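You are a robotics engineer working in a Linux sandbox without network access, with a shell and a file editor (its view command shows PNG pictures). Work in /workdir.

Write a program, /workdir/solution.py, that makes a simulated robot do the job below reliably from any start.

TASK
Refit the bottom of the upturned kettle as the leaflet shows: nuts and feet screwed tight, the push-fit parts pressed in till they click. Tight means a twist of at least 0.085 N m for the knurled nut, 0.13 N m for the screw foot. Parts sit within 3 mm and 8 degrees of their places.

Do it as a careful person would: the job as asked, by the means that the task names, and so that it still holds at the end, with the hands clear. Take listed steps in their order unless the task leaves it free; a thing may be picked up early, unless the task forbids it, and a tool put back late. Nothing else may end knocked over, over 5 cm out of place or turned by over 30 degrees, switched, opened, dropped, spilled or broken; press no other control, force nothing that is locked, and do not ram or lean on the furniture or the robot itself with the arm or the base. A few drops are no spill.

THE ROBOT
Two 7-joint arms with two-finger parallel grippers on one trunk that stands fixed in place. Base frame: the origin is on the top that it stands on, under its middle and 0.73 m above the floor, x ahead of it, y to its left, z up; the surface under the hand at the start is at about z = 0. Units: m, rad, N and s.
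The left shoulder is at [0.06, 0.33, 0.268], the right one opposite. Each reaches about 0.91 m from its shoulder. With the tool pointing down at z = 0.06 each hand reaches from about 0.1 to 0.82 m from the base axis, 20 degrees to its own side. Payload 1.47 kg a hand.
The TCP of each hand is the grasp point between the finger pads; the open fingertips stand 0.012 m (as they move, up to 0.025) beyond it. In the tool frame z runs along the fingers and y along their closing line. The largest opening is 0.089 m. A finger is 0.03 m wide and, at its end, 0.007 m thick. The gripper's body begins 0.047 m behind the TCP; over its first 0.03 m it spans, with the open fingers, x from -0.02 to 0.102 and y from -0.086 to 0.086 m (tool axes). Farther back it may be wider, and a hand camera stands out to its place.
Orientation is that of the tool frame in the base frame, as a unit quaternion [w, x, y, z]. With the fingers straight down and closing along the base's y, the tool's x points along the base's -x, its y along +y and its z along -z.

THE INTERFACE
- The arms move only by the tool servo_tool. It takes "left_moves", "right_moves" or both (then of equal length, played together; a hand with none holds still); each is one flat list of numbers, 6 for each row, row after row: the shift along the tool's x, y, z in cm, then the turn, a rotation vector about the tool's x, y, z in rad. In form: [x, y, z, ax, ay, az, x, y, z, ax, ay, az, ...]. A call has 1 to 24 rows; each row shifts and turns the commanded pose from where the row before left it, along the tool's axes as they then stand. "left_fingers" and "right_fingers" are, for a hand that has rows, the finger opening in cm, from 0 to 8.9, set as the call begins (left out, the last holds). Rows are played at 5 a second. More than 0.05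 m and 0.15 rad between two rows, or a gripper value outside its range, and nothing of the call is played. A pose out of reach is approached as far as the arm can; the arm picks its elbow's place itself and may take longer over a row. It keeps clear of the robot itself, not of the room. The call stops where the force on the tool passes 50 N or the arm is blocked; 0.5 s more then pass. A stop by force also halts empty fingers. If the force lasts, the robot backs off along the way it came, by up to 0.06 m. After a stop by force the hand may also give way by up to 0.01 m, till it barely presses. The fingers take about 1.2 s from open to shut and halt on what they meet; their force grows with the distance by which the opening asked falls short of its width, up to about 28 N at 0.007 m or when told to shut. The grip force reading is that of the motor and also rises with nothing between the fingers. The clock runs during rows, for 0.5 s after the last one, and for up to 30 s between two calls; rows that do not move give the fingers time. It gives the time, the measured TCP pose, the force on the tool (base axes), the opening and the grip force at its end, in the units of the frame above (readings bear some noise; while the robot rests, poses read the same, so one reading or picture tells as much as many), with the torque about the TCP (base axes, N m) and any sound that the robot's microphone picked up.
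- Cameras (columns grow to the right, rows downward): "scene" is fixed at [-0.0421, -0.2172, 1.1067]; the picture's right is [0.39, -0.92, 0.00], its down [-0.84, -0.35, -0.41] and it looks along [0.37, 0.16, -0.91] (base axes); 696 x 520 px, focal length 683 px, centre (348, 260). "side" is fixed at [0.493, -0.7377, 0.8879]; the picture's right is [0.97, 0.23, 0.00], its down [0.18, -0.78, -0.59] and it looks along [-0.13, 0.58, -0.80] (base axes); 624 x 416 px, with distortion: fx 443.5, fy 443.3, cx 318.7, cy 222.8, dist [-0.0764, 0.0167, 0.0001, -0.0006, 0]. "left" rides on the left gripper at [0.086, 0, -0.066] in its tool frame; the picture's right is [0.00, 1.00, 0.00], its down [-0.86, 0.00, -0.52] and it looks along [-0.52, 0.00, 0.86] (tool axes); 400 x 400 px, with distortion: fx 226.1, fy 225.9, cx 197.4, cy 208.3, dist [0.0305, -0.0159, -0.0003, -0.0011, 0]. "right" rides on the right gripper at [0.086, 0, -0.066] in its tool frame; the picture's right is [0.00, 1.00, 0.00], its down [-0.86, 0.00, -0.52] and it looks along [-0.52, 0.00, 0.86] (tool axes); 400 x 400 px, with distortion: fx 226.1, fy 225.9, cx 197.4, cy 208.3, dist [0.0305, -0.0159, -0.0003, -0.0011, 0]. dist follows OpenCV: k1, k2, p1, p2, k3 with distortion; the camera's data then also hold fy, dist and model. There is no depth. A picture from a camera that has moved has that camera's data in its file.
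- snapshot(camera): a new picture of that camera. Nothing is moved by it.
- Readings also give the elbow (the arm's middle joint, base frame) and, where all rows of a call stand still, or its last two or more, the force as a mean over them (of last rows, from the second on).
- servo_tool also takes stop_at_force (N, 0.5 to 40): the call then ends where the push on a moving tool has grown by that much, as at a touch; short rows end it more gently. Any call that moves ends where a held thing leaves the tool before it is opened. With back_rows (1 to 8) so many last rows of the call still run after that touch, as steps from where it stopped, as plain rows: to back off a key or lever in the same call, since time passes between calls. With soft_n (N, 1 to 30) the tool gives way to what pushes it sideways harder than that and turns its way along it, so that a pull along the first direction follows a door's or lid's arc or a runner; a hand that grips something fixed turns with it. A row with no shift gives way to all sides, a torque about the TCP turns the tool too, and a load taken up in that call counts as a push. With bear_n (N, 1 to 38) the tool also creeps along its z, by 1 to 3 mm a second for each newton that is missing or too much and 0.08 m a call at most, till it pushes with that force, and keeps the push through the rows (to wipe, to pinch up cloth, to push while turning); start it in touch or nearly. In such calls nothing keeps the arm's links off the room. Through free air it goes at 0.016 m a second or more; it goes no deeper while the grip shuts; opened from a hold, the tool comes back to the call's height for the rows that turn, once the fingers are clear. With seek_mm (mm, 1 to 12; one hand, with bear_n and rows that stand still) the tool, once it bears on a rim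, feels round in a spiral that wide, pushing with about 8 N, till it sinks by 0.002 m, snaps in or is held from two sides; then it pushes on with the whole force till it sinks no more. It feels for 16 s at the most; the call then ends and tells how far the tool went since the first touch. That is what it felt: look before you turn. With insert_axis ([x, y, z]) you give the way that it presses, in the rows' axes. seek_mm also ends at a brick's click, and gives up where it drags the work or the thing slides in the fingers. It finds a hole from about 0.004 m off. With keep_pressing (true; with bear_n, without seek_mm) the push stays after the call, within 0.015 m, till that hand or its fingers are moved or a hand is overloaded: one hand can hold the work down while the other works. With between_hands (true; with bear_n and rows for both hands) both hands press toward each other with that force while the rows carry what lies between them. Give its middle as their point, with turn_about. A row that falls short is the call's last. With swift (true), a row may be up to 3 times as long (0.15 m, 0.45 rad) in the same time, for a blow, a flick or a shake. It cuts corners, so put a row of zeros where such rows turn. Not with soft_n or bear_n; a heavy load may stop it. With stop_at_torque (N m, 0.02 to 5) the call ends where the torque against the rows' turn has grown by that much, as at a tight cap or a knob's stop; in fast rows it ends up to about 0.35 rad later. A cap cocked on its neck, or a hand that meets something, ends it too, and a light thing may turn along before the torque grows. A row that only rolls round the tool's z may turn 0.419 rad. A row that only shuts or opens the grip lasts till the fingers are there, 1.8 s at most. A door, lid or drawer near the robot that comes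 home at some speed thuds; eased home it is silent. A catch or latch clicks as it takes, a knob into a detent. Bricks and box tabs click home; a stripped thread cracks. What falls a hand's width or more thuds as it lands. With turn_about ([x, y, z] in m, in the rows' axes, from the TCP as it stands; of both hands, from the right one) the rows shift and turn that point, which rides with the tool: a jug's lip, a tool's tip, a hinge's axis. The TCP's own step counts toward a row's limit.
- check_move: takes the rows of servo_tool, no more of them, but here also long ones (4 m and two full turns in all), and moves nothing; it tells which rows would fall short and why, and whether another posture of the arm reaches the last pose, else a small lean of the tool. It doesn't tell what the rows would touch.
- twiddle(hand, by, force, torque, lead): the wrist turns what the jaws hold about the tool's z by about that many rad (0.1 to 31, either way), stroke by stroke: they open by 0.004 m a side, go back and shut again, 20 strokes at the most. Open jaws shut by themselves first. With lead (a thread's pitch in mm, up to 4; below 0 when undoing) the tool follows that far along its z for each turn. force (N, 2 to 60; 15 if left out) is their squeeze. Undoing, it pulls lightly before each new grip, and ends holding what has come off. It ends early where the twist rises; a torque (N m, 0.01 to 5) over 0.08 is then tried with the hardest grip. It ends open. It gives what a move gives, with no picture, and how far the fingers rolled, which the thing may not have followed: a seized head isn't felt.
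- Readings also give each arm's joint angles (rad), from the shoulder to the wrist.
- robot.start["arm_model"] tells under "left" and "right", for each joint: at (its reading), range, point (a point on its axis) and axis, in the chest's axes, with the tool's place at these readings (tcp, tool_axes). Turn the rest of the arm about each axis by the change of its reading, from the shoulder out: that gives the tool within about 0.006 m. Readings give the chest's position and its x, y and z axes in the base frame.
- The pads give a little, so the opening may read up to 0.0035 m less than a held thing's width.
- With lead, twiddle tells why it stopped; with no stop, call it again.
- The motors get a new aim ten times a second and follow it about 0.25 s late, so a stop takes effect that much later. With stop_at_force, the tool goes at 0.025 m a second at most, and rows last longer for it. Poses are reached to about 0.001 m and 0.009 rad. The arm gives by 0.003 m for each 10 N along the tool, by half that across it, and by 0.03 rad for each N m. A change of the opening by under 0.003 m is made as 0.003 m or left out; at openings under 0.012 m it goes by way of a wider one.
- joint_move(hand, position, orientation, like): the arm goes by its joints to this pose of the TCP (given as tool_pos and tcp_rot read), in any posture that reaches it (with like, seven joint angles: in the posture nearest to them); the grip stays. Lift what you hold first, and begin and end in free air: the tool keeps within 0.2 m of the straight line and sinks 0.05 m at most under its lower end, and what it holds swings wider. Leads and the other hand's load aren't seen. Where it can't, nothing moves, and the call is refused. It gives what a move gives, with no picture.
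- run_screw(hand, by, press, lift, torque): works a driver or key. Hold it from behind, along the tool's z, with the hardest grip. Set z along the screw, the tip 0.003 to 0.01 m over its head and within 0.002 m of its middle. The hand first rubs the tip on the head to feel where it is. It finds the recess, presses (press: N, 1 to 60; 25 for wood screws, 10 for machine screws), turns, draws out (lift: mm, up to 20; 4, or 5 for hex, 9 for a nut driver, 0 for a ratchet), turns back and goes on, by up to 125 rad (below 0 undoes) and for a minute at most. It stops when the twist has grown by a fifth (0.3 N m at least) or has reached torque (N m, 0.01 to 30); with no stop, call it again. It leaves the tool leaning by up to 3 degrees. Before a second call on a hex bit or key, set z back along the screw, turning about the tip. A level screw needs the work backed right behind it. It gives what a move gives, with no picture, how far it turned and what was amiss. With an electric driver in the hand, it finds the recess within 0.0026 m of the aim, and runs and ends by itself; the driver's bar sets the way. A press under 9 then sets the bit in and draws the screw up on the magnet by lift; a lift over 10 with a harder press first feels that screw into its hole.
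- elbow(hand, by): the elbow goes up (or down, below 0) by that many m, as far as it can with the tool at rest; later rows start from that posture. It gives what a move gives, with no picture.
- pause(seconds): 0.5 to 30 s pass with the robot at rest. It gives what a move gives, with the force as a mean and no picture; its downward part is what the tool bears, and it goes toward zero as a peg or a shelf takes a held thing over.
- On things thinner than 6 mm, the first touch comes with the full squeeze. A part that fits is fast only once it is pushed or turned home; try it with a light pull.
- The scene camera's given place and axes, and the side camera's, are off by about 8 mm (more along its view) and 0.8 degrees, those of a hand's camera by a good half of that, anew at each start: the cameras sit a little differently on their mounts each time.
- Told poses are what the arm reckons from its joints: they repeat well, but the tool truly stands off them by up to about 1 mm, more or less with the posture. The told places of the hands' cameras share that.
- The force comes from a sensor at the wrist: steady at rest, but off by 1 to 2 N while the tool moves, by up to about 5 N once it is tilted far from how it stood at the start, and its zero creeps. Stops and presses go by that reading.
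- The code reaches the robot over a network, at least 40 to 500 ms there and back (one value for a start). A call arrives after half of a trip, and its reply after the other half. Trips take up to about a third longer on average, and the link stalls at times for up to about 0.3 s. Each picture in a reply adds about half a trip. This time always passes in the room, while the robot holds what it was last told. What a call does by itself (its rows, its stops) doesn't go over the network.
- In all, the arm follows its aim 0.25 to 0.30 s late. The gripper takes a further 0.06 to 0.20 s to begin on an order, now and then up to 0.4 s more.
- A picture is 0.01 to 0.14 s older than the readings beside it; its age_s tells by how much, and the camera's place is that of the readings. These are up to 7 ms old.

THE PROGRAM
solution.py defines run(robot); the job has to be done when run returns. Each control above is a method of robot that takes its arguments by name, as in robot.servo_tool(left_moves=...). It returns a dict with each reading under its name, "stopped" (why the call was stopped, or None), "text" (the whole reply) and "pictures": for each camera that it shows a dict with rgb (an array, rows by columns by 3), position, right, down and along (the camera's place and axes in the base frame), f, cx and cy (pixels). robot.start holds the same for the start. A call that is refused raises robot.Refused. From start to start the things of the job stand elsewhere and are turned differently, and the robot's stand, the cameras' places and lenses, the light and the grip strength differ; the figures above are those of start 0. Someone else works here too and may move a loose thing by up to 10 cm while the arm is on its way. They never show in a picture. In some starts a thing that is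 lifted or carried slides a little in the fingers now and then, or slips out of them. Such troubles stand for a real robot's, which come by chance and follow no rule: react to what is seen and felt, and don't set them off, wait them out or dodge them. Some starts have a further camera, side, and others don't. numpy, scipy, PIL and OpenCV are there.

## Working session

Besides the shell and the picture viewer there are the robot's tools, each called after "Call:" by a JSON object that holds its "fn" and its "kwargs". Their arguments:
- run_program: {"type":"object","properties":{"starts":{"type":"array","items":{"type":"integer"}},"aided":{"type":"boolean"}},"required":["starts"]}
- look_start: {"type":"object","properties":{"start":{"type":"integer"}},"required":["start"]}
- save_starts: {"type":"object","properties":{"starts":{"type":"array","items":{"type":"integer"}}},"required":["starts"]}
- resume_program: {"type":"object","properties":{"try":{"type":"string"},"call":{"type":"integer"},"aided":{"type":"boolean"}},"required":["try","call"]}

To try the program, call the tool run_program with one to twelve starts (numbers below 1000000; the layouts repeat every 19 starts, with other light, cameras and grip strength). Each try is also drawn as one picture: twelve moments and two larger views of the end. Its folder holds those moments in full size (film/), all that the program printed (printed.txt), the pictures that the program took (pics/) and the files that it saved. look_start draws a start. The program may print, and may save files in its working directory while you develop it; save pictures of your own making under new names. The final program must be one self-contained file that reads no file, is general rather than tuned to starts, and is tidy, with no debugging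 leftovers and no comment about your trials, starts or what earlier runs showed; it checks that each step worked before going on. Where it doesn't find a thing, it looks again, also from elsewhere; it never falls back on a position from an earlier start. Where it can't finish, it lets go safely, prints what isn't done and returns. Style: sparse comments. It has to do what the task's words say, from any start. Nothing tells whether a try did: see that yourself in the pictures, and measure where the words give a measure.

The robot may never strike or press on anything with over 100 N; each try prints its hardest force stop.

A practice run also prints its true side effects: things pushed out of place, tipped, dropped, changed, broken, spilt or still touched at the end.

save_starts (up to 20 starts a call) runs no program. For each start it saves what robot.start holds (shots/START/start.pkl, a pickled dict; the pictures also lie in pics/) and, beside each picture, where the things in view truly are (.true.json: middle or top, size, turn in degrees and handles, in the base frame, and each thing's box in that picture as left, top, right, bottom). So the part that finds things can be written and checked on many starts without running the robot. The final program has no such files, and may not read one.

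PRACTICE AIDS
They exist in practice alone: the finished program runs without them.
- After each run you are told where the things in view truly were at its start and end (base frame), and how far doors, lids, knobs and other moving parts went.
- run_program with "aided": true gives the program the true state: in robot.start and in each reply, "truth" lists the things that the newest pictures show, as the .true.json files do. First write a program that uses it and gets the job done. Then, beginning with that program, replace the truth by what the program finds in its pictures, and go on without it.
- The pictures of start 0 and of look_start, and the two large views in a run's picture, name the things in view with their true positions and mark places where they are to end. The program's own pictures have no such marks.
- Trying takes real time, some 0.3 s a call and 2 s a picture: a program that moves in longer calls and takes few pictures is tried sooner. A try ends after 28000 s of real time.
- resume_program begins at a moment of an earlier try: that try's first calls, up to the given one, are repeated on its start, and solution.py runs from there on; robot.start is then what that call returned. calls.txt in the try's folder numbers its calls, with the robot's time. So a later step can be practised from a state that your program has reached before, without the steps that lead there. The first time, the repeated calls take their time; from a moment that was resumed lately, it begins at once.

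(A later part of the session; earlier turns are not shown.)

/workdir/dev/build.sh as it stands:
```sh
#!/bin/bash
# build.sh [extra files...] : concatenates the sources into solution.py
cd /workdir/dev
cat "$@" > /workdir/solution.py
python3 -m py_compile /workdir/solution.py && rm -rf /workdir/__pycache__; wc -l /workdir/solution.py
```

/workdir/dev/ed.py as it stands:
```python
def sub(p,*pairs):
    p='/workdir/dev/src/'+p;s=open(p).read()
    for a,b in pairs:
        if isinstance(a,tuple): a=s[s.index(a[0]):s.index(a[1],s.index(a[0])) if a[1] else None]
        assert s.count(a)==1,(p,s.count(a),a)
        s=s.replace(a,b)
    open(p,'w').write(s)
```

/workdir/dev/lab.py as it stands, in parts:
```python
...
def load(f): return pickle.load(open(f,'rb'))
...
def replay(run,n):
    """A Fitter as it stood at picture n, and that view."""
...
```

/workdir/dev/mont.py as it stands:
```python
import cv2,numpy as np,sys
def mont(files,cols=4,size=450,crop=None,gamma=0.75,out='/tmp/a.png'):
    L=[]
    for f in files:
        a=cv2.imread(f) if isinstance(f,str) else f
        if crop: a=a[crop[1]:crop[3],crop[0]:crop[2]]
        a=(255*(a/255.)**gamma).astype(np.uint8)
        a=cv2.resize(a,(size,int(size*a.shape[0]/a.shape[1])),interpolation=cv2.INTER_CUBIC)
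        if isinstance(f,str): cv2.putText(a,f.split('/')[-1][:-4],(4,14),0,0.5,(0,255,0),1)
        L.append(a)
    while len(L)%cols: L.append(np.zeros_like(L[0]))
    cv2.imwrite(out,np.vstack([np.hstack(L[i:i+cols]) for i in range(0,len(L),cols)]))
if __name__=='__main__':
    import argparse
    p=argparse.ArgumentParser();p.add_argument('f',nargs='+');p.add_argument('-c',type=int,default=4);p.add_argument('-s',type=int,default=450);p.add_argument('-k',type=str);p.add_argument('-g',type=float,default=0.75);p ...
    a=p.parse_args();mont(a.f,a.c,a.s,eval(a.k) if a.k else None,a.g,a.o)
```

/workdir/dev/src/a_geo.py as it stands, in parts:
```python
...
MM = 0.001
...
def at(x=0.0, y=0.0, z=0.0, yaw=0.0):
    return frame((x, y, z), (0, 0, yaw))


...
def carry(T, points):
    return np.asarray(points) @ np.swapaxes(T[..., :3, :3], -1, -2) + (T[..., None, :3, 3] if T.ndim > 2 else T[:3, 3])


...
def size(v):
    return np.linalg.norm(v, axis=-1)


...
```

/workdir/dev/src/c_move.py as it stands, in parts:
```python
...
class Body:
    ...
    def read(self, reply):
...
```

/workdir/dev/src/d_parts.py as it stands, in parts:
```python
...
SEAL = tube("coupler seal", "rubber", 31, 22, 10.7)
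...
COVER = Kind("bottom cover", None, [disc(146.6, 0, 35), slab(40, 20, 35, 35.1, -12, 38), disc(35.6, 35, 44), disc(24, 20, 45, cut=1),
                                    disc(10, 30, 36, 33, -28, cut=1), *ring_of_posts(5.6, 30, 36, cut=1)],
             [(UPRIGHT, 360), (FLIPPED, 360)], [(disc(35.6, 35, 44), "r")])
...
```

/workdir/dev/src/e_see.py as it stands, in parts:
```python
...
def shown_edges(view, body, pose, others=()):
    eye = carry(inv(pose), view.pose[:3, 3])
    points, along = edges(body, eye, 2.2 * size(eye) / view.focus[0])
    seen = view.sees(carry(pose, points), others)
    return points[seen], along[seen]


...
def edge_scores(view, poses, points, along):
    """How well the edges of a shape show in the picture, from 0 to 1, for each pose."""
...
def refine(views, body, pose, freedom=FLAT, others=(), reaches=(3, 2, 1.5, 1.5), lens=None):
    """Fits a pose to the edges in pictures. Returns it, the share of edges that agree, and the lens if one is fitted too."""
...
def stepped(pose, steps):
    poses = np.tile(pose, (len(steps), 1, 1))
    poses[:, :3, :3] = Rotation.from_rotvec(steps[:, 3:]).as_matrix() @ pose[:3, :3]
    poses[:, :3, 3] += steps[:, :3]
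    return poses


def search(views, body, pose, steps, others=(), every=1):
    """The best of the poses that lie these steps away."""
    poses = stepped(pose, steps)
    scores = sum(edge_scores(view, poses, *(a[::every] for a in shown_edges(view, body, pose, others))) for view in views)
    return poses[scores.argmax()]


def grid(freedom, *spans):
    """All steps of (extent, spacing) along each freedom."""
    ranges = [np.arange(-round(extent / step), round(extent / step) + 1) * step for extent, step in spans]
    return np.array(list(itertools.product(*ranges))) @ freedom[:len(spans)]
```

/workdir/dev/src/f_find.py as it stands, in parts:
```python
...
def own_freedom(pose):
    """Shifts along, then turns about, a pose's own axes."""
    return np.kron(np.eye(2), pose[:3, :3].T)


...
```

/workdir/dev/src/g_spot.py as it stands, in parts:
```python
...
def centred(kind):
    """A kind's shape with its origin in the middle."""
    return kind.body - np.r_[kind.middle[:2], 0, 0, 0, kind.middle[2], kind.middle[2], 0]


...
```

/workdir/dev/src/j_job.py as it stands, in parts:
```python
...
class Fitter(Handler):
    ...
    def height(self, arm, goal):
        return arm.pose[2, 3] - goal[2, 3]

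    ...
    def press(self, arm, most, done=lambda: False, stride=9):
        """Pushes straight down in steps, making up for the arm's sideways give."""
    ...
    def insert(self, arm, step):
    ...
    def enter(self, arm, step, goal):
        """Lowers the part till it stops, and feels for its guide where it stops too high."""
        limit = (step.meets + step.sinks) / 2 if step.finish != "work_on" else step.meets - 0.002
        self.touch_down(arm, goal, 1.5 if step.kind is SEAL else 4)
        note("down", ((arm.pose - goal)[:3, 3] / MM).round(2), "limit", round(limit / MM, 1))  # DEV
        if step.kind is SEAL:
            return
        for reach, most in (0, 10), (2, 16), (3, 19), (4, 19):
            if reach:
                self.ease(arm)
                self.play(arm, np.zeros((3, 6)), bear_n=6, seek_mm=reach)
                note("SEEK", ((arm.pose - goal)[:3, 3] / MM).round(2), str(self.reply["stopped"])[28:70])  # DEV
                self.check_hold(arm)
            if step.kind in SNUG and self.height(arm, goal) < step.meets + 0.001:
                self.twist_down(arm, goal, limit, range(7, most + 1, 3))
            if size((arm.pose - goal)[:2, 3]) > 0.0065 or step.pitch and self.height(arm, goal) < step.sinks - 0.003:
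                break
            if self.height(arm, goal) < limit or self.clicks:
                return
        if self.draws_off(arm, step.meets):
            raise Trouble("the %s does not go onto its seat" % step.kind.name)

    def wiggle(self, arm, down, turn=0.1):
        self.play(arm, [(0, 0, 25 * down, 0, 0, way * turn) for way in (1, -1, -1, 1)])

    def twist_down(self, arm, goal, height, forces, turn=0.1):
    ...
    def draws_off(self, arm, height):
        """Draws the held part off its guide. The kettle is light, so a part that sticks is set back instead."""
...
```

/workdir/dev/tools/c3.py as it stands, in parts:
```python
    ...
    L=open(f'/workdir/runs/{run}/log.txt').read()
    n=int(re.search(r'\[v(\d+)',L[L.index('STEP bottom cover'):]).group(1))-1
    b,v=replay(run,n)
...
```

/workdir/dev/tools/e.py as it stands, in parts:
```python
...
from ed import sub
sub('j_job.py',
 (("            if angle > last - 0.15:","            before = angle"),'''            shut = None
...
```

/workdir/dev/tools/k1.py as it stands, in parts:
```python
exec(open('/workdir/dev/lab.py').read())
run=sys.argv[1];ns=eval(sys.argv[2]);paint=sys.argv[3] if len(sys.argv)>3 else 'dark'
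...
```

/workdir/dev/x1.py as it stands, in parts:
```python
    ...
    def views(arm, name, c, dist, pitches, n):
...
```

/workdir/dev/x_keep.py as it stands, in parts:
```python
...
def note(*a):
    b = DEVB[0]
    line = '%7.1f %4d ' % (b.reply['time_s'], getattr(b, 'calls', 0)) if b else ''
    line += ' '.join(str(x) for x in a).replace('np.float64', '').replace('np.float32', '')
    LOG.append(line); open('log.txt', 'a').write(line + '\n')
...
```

View /tmp/a.png

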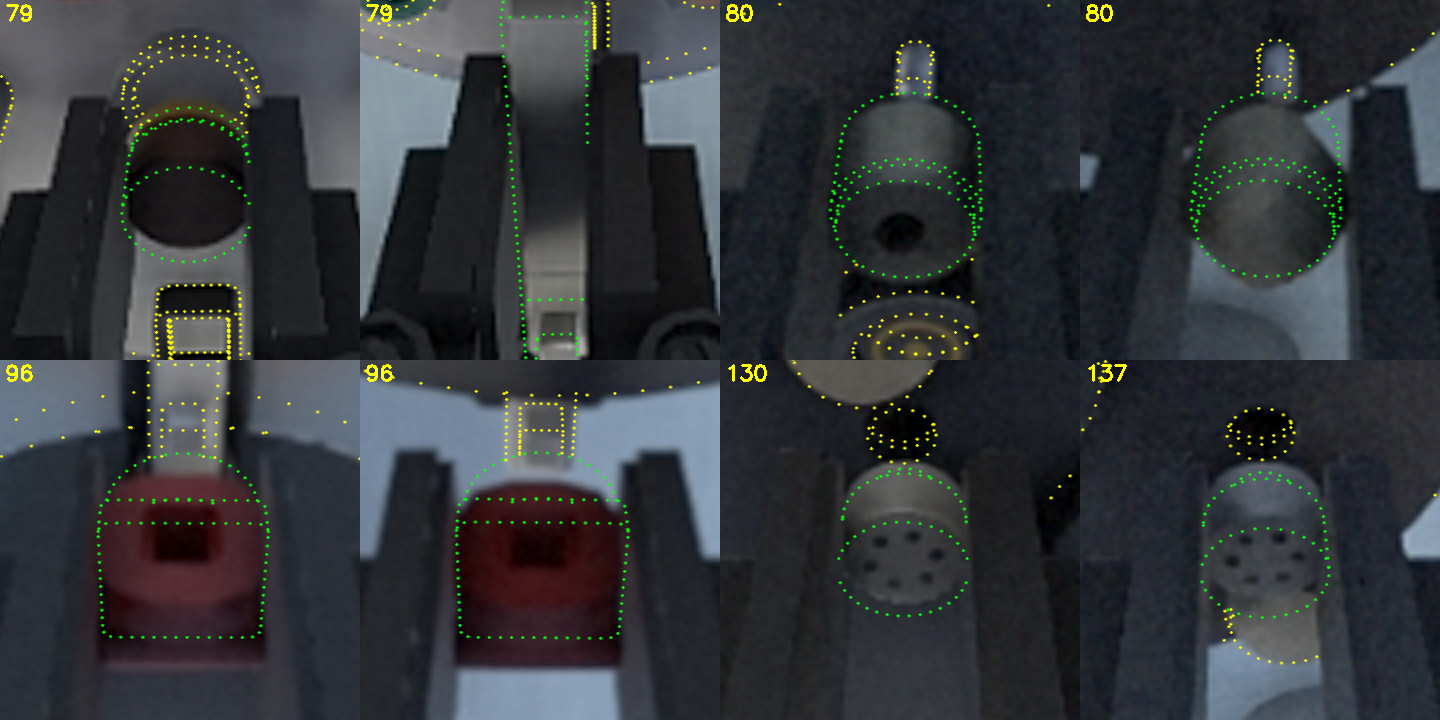

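```bash
cd /workdir && cat > /tmp/v3.py <<'EOF'
exec(open('/workdir/dev/lab.py').read())
import re
def sag(arm,view):
    held=arm.held
    body,pose=centred(held.kind),arm.pose@held.pose@at(*held.kind.middle)
    free=own_freedom(arm.pose)[[2,1,4]]
    best=search([view],body,pose,grid(free,(0.005,0.0005),(0.0005,0.0005))+free[0]*0.003,every=1+3*(held.kind is COVER))
    best,agree,_=refine([view],body,best,free[:2],reaches=(2,1.5,1.5,1.2))
    prof=edge_scores(view,stepped(pose,grid(free,(0.008,0.00025),(0.0005,0.0005))+free[0]*0.004),*shown_edges(view,body,pose)).reshape(-1,3)
    return (best-pose)[:3,3]@arm.pose[:3,2]*1000,agree,prof
def true(v):
    arm=v.arm;k=arm.held.kind;P=arm.pose@arm.held.pose
    t=min([t for t in v.truth if t['name']==k.name],key=lambda t:size(np.array(t['centre'])-P[:3,3]),default=None)
    d=t and (np.array(t['centre'])-carry(P,k.middle))@arm.pose[:3,:3]*1000
    return np.r_[d,t['tilt']] if t and size(d)<12 else np.full(4,np.nan)
out=[]
for f in sorted(glob.glob('/workdir/runs/0[45][058]_*/log.txt'))[int(sys.argv[1])::2]:
    run=f.split('/')[-2];views=[];first=None
    for l in open(f):
        m=re.search(r'\[v(\d+) ',l)
        if m: views.append(int(m.group(1)))
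        if ' pick ' in l: first=views[-1]+1
        if ' over [' in l and first:
            v1=replay(run,first)[1];v2=replay(run,views[-1])[1]
            if v2.arm.held.kind is SEAL: continue
            v2.arm.held.pose=v1.arm.held.pose
            out.append(dict(run=run,n=(first,views[-1]),kind=v2.arm.held.kind.name,s1=sag(v1.arm,v1),s2=sag(v2.arm,v2),t1=true(v1),t2=true(v2)))
        if ' down [' in l and out and 'down' not in out[-1]: out[-1]['down']=float(l.split('[')[1].split(']')[0].split()[-1])
pickle.dump(out,open(f'/tmp/v3_{sys.argv[1]}.pkl','wb'))
EOF
time (python3 /tmp/v3.py 0 & python3 /tmp/v3.py 1; wait)
cat > /tmp/v4.py <<'EOF'
import pickle,numpy as np,collections
np.set_printoptions(precision=1,suppress=True,linewidth=170)
D=pickle.load(open('/tmp/v3_0.pkl','rb'))+pickle.load(open('/tmp/v3_1.pkl','rb'))
K=collections.defaultdict(list)
for d in D: K[d['kind']].append(d)
for k,L in K.items():
    a=np.array([(d['s1'][0],d['s2'][0],d['s2'][0]-d['s1'][0]) for d in L])
    print(f'{k:16s}',len(L),*[np.percentile(a[:,i],[5,50,95]) for i in range(3)])
    for d in L:
        dt=d['t2']-d['t1']
        if d['s2'][0]-d['s1'][0]>1 or d['s2'][0]>1.3 or dt[2]>1.4: print('     ',d['run'],d['n'],np.array(d['s1'][:2]),np.array(d['s2'][:2]),'true',dt,'down',d.get('down'))
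EOF
python3 /tmp/v4.py
```

```text
ceramic spacer   70 [-0.9 -0.3  0.1] [-0.9 -0.3  0.3] [-0.7  0.   0.7]
thermal cut-out  36 [-1.6 -1.  -0.4] [-2.1 -1.3 -0.2] [-0.9 -0.2  0.7]
      040_start79 (37, 39) [-0.6  0.8] [1.9 0.7] true [-0.8 -0.4  2.5  0. ] down 1.7
      058_start128 (29, 31) [-1.2  0.6] [0.2 0.7] true [-0.1  0.5  1.5  0. ] down 0.5
blue link        35 [-0.7  0.1  0.5] [-1.4 -0.3  4.1] [-1.3 -0.1  4.3]
      040_start76 (39, 41) [0.1 0.7] [4.3 0.6] true [ 0.4 -1.   0.7  0. ] down 0.6
      040_start84 (43, 45) [-0.2  0.8] [-0.9  0.7] true [-0.5  0.7  1.4  0. ] down 1.61
      055_start123 (37, 39) [-0.   0.7] [1.1 0.7] true [-0.3 -0.3  1.8  0. ] down 2.0
      055_start125 (33, 35) [-1.2  0.6] [3.5 0.6] true [1.1 0.2 0.6 0. ] down 0.4
      040_start93 (41, 43) [-0.1  0.6] [4.7 0.5] true [ 0.2 -0.6  0.4  0. ] down 0.7
      055_start114 (40, 42) [0.2 0.6] [4.1 0.6] true [-0.1  0.1  0.2  0. ] down 0.6
      055_start122 (56, 58) [0.4 0.7] [3.7 0.6] true [-1.2 -0.6  1.   0. ] down 0.4
red link         35 [-1.2  0.   0.5] [-1.8  0.1  1.1] [-1.2  0.1  1.3]
      040_start87 (46, 48) [-0.1  0.6] [7.9 0.5] true [-0.2  1.4 -0.2  1. ] down 0.3
      040_start83 (53, 55) [-0.3  0.7] [-1.3  0.7] true [-0.5  0.2  1.4  0. ] down 1.1
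      058_start128 (50, 52) [0.2 0.7] [1.  0.7] true [-0.8  0.9  2.4  0. ] down 2.7
      058_start132 (56, 58) [-1.1  0.7] [0.1 0.7] true [ 0.8 -0.9  1.   0. ] down 0.6
      058_start134 (65, 67) [-1.3  0.5] [0.1 0.6] true [-0.4 -0.7  2.  -1. ] down 1.9
steam pipe       35 [-0.8 -0.2  0.2] [-1.  -0.1  0.3] [-0.4  0.   0.5]
pilot light      35 [-1.1 -0.1  0.9] [-1.  -0.2  0.9] [-0.8 -0.   0.5]
      055_start121 (73, 75) [1.2 0.6] [1.4 0.7] true [-0.4  0.6  0.5  0. ] down 5.3
      055_start120 (58, 60) [-2.3  0.5] [-0.4  0.5] true [ 0.1 -0.4  0.1  0. ] down 4.9
kettle control   34 [-1.1 -0.3  0.3] [-0.9 -0.3  0.5] [-0.6  0.1  0.6]
knurled nut      68 [-1.9 -0.7 -0. ] [-2.  -0.7  0.4] [-1.4 -0.1  1.4]
      040_start81 (76, 78) [-1.7  0.6] [0.3 0.7] true [0.5 0.5 0.3 0. ] down 3.9
      040_start84 (90, 92) [-1.2  0.5] [0.1 0.8] true [-0.  -0.2 -0.   1. ] down 3.5
      040_start92 (77, 79) [-1.9  0.6] [-0.1  0.7] true [-0.3 -0.6  0.4  0. ] down 3.6
      055_start125 (79, 81) [-0.4  0.7] [0.8 0.6] true [0.9 0.2 0.4 0. ] down 3.6
      058_start135 (68, 70) [-2.   0.6] [-0.5  0.7] true [0.3 0.7 0.5 0. ] down 4.0
      040_start85 (86, 88) [-0.3  0.6] [0.7 0.7] true [ 0.1 -1.4 -0.2  0. ] down 3.4
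      055_start118 (88, 90) [-0.5  0.5] [1.1 0.6] true [-0.5 -0.1  0.5  0. ] down 3.6
switch arm       35 [-0.6 -0.1  0.3] [-1.  -0.1  2. ] [-1.2 -0.   2.3]
      040_start79 (130, 132) [-0.   0.8] [4.  0.7] true [0.3 0.9 3.5 4. ] down 5.6
      040_start92 (97, 99) [-0.2  0.7] [2.  0.6] true [0.4 1.5 2.3 2. ] down 3.3
      058_start137 (116, 118) [-0.4  0.8] [1.9 0.7] true [ 0.9 -0.1  2.3  2. ] down 2.8
      055_start116 (90, 92) [-0.2  0.7] [-1.8  0.5] true [0.  0.6 3.5 4. ] down 5.2
      055_start122 (126, 128) [-0.5  0.6] [1.4 0.5] true [ 1.3 -0.1  3.5  4. ] down 5.4
bottom cover     34 [-0.8 -0.4  0.3] [-1.  -0.4  2.1] [-0.6  0.1  1.4]
      040_start84 (118, 119) [-0.3  0.8] [3.7 0.5] true [0.5 0.  4.1 0. ] down 17.15
      040_start92 (103, 104) [0.6 0.6] [2.8 0.6] true [-0.4 -0.3  2.9  0. ] down 2.94
      058_start127 (99, 100) [-0.8  0.5] [0.2 0.4] true [ 0.3  0.8 -0.6  0. ] down 0.3
      058_start129 (105, 106) [-1.4  0.6] [-0.4  0.5] true [ 0.6 -0.3  0.4  0. ] down 0.9
      055_start118 (112, 113) [0.8 0.4] [1.8 0.3] true [ 1.7 -0.5 -0.2  0. ] down 0.7
screw foot       98 [-1.3  0.   0.7] [-1.5 -0.1  0.8] [-1.3 -0.2  1.2]
      040_start79 (157, 159) [2.1 0.6] [1.9 0.5] true [-0.7 -0.3 -0.2  0. ] down 9.0
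      040_start81 (114, 116) [-1.2  0.5] [-0.2  0.5] true [-0.9 -0.1 -0.2  0. ] down 5.0
      040_start84 (134, 136) [-1.5  0.5] [-0.5  0.5] true [-0.  -0.3 -0.1  0. ] down 5.0
      040_start84 (142, 144) [-1.3  0.5] [-0.2  0.6] true [-0.5  1.4 -0.2  0. ] down 4.7
      040_start87 (119, 121) [-1.1  0.4] [0.2 0.4] true [ 0.6 -0.8 -0.7  0. ] down 4.9
      058_start131 (130, 132) [-1.1  0.6] [0.1 0.6] true [0.4 0.4 0.1 0. ] down 4.9
      040_start85 (115, 117) [0.6 0.6] [7.1 0.4] true [nan nan nan nan] down 0.1
      040_start85 (130, 132) [-0.4  0.5] [0.9 0.4] true [ 0.6 -0.7 -0.6  0. ] down 8.5
      055_start116 (105, 107) [-1.3  0.6] [-0.   0.6] true [ 0.  -0.5 -0.   1. ] down 8.4
      055_start118 (126, 128) [-1.5  0.6] [0.1 0.4] true [ 0.   0.7 -0.2  0. ] down 5.1
      058_start128 (127, 129) [-1.   0.5] [0.1 0.5] true [ 0.4  0.3 -0.1  0. ] down 5.1
switch paddle    31 [-0.2  0.   0.6] [-0.9 -0.3  1. ] [-1.  -0.2  0.7]
      040_start79 (170, 172) [0.2 0.6] [2.1 0.7] true [0.8 0.6 0.3 0. ] down 2.3
vent cap         33 [-0.2  0.3  0.8] [-0.4  0.5  2.5] [-0.5  0.1  2.5]
      040_start79 (177, 179) [0.6 0.7] [3.6 0.8] true [nan nan nan nan] down 4.7
      040_start87 (129, 131) [-0.1  0.4] [1.1 0.6] true [nan nan nan nan] down 1.5
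      058_start137 (146, 148) [0.  0.6] [3.2 0.6] true [nan nan nan nan] down 4.4
      058_start130 (127, 129) [0.7 0.8] [2.  0.8] true [nan nan nan nan] down 3.8
      058_start134 (149, 151) [-0.2  0.6] [1.9 0.6] true [nan nan nan nan] down 2.0
real	0m47.336s
user	1m28.599s
sys	0m2.029s
```

```bash
cd /workdir && python3 - <<'EOF'
import sys;sys.path.insert(0,'dev')
from ed import sub
sub('j_job.py',('''            if self.height(arm, goal) < limit or self.clicks:
                return
        if self.draws_off(arm, step.meets):
''','''            if self.height(arm, goal) < limit or self.clicks:
                return
            if reach and step.finish == "click":  # it may be in its socket, hanging low in the fingers
                self.press(arm, 31, lambda: self.clicks)
                note("forced", self.clicks, ((arm.pose - goal)[:3, 3] / MM).round(2))  # DEV
                break
        if not self.clicks and self.draws_off(arm, step.meets):
'''))
EOF
for s in 128 133 134 137; do grep -h "TROUBLE\|HEARD" runs/058_start$s/log.txt | grep -v stopped | cut -c1-100 | tr '\n' ';'; echo; done
python3 - <<'EOF'
import glob,re,numpy as np
tw={'knurled nut':[],'screw foot':[]};tr={'knurled nut':[],'screw foot':[]};noclick=[]
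for f in sorted(glob.glob('/workdir/runs/05[58]_*/log.txt')):
    name=None;last=None
    for l in open(f):
        if 'stroke' in l: last=l
        elif last and ('[v' in l or 'STEP' in l):
            w=last.split();tw[name].append(float(w[6]));tr[name].append(float(w[4]));last=None
        if 'STEP' in l: name=l.split('STEP')[1].strip()
        if 'clicked 0' in l: noclick.append((f.split('/')[-2][9:],name))
for k in tw: print(k,len(tw[k]),np.percentile(tw[k],[0,50,100]),np.percentile(tr[k],[0,50,100]))
print(noclick)
EOF
```

```text
  211.8  123 TROUBLE the fingers did not close on the thermal cut-out; 2085.1 1272 HEARD thud; 2085.1 1272 TROUBLE the switch paddle slipped out;
  328.0  178 TROUBLE the blue link slipped out;  527.4  294 HEARD thud;  527.4  294 TROUBLE the red link slipped out;
  342.2  184 HEARD thud;  342.2  184 TROUBLE the blue link slipped out;  590.2  322 HEARD thud;  590.2  322 TROUBLE the red link slipped out;  880.6  502 HEARD thud;  880.6  502 TROUBLE the pilot light slipped out;
 1589.0  962 HEARD thud; 1589.0  962 TROUBLE the switch arm slipped out; 2378.1 1395 TROUBLE the vent cap does not go onto its seat;
knurled nut 44 [0.145  0.1625 0.22  ] [6.   6.16 6.27]
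screw foot 63 [0.21 0.25 0.35] [6.01 6.09 6.2 ]
[('115', 'pilot light'), ('120', 'vent cap')]
```

```bash
cd /workdir && cat dev/b.sh && ls dev dev/src && wc -l dev/src/*.py && grep -c '# DEV' dev/src/*.py && cat dev/x_keep.py
```

```text
#!/bin/bash
cd /workdir/dev; ./build.sh src/*.py x_keep.py "$@"
dev:
b.sh
build.sh
c0.pkl
cal0.pkl
carve.py
ed.py
fake.py
fit0.py
geo.py
k0.pkl
k1.pkl
ket.pkl
lab.py
leaf.pkl
lib0.py
mont.py
ov.py
pfit.py
pr.sh
res.py
src
t1.py
t10.py
t11.py
t12.py
t2.py
t3.py
t4.py
t5.py
t6.py
t7.py
t8.py
t9.py
tools
vis.py
x1.py
x10.py
x11.py
x12.py
x13.py
x2.py
x3.py
x4.py
x5.py
x6.py
x7.py
x8.py
x9.py
x_common.py
x_keep.py
x_phys.py
x_seal.py
x_tip.py

dev/src:
a_geo.py
b_arm.py
c_move.py
d_parts.py
e_see.py
f_find.py
g_spot.py
h_scene.py
i_grasp.py
j_job.py
   131 dev/src/a_geo.py
   123 dev/src/b_arm.py
   210 dev/src/c_move.py
   120 dev/src/d_parts.py
   253 dev/src/e_see.py
   185 dev/src/f_find.py
   269 dev/src/g_spot.py
   350 dev/src/h_scene.py
   235 dev/src/i_grasp.py
   576 dev/src/j_job.py
  2452 total
dev/src/a_geo.py:0
dev/src/b_arm.py:0
dev/src/c_move.py:1
dev/src/d_parts.py:0
dev/src/e_see.py:0
dev/src/f_find.py:1
dev/src/g_spot.py:1
dev/src/h_scene.py:6
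dev/src/i_grasp.py:0
dev/src/j_job.py:28


import pickle, time, zlib
T0 = time.time(); DEVB = [None]; LOG = []
def note(*a):
    b = DEVB[0]
    line = '%7.1f %4d ' % (b.reply['time_s'], getattr(b, 'calls', 0)) if b else ''
    line += ' '.join(str(x) for x in a).replace('np.float64', '').replace('np.float32', '')
    LOG.append(line); open('log.txt', 'a').write(line + '\n')
def watch(b): DEVB[0] = b; pickle.dump(b.robot.start['arm_model'], open('model.pkl', 'wb'))
def called(b, control, a):
    b.calls = getattr(b, 'calls', 0) + 1
    r = b.reply; h = a.get('hand') or ('left' if 'left_moves' in a else 'right' if 'right_moves' in a else getattr(b, 'lasthand', 'left')); b.lasthand = h
    arm = b.arms[h == 'right']
    open('calls_dev.txt', 'a').write('%7.1f %4d %s %s p %s w %.1f g %.1f F %s M %s %s | %s | %s\n' % (r['time_s'], b.calls, control[:5], h[0], (arm.pose[:3, 3] * 1000).round(1), r[h + '_gripper_width'] * 1000, r[h + '_gripper_force'], arm.force, arm.torque,
        {k: (len(v) // 6 if k.endswith('moves') else round(v, 2)) for k, v in a.items() if k not in ('hand', 'position', 'orientation', 'like')}, r['stopped'], r.get('heard')))
    if r.get('heard') and 'snap' not in str(r['heard']): note('HEARD', r['heard'])
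    if r['stopped'] and 'stop_at_force' not in a and 'stop_at_torque' not in a: note('STOPPED', r['stopped'], arm.q.round(3).tolist(), np.round(a.get('like', 0), 3).tolist())
def keep(b, arm, reply, tag=''):
    b.n = getattr(b, 'n', 0) + 1; b.calls = getattr(b, 'calls', 0) + 1
    d = dict(reply['pictures'][arm.name]); d['state'] = {k: v for k, v in b.reply.items() if k not in ('pictures', 'text', 'truth')}
    d['truth'] = reply.get('truth'); d['hand'] = arm.name; d['lens'] = arm.lens
    d['scene'] = dict(kettle=b.kettle, leaflet=b.leaflet, walls=b.walls, room=b.room, lens={a.name: a.lens for a in b.arms}, fitted=len(b.fitted), parking=[a.parking for a in b.arms],
                      loose=[(t.kind.name, t.pose, t.trust) for t in b.loose], bare=b.bare, held=arm.held and (arm.held.kind.name, arm.held.pose, arm.held.width))
    pickle.dump(d, open('v%03d.pkl' % b.n, 'wb'))
    note('[v%03d %s real %.0f cpu %.0f]' % (b.n, arm.name, time.time() - T0, time.process_time()))
def report(b):
    print('sim %.0f real %.0f cpu %.0f' % (b.reply['time_s'], time.time() - T0, time.process_time()), 'seeks', sum('SEEK' in l for l in LOG))
    for l in [l for l in LOG if 'TROUBLE' in l or 'HEARD' in l][:4]: print(l[:90])
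```

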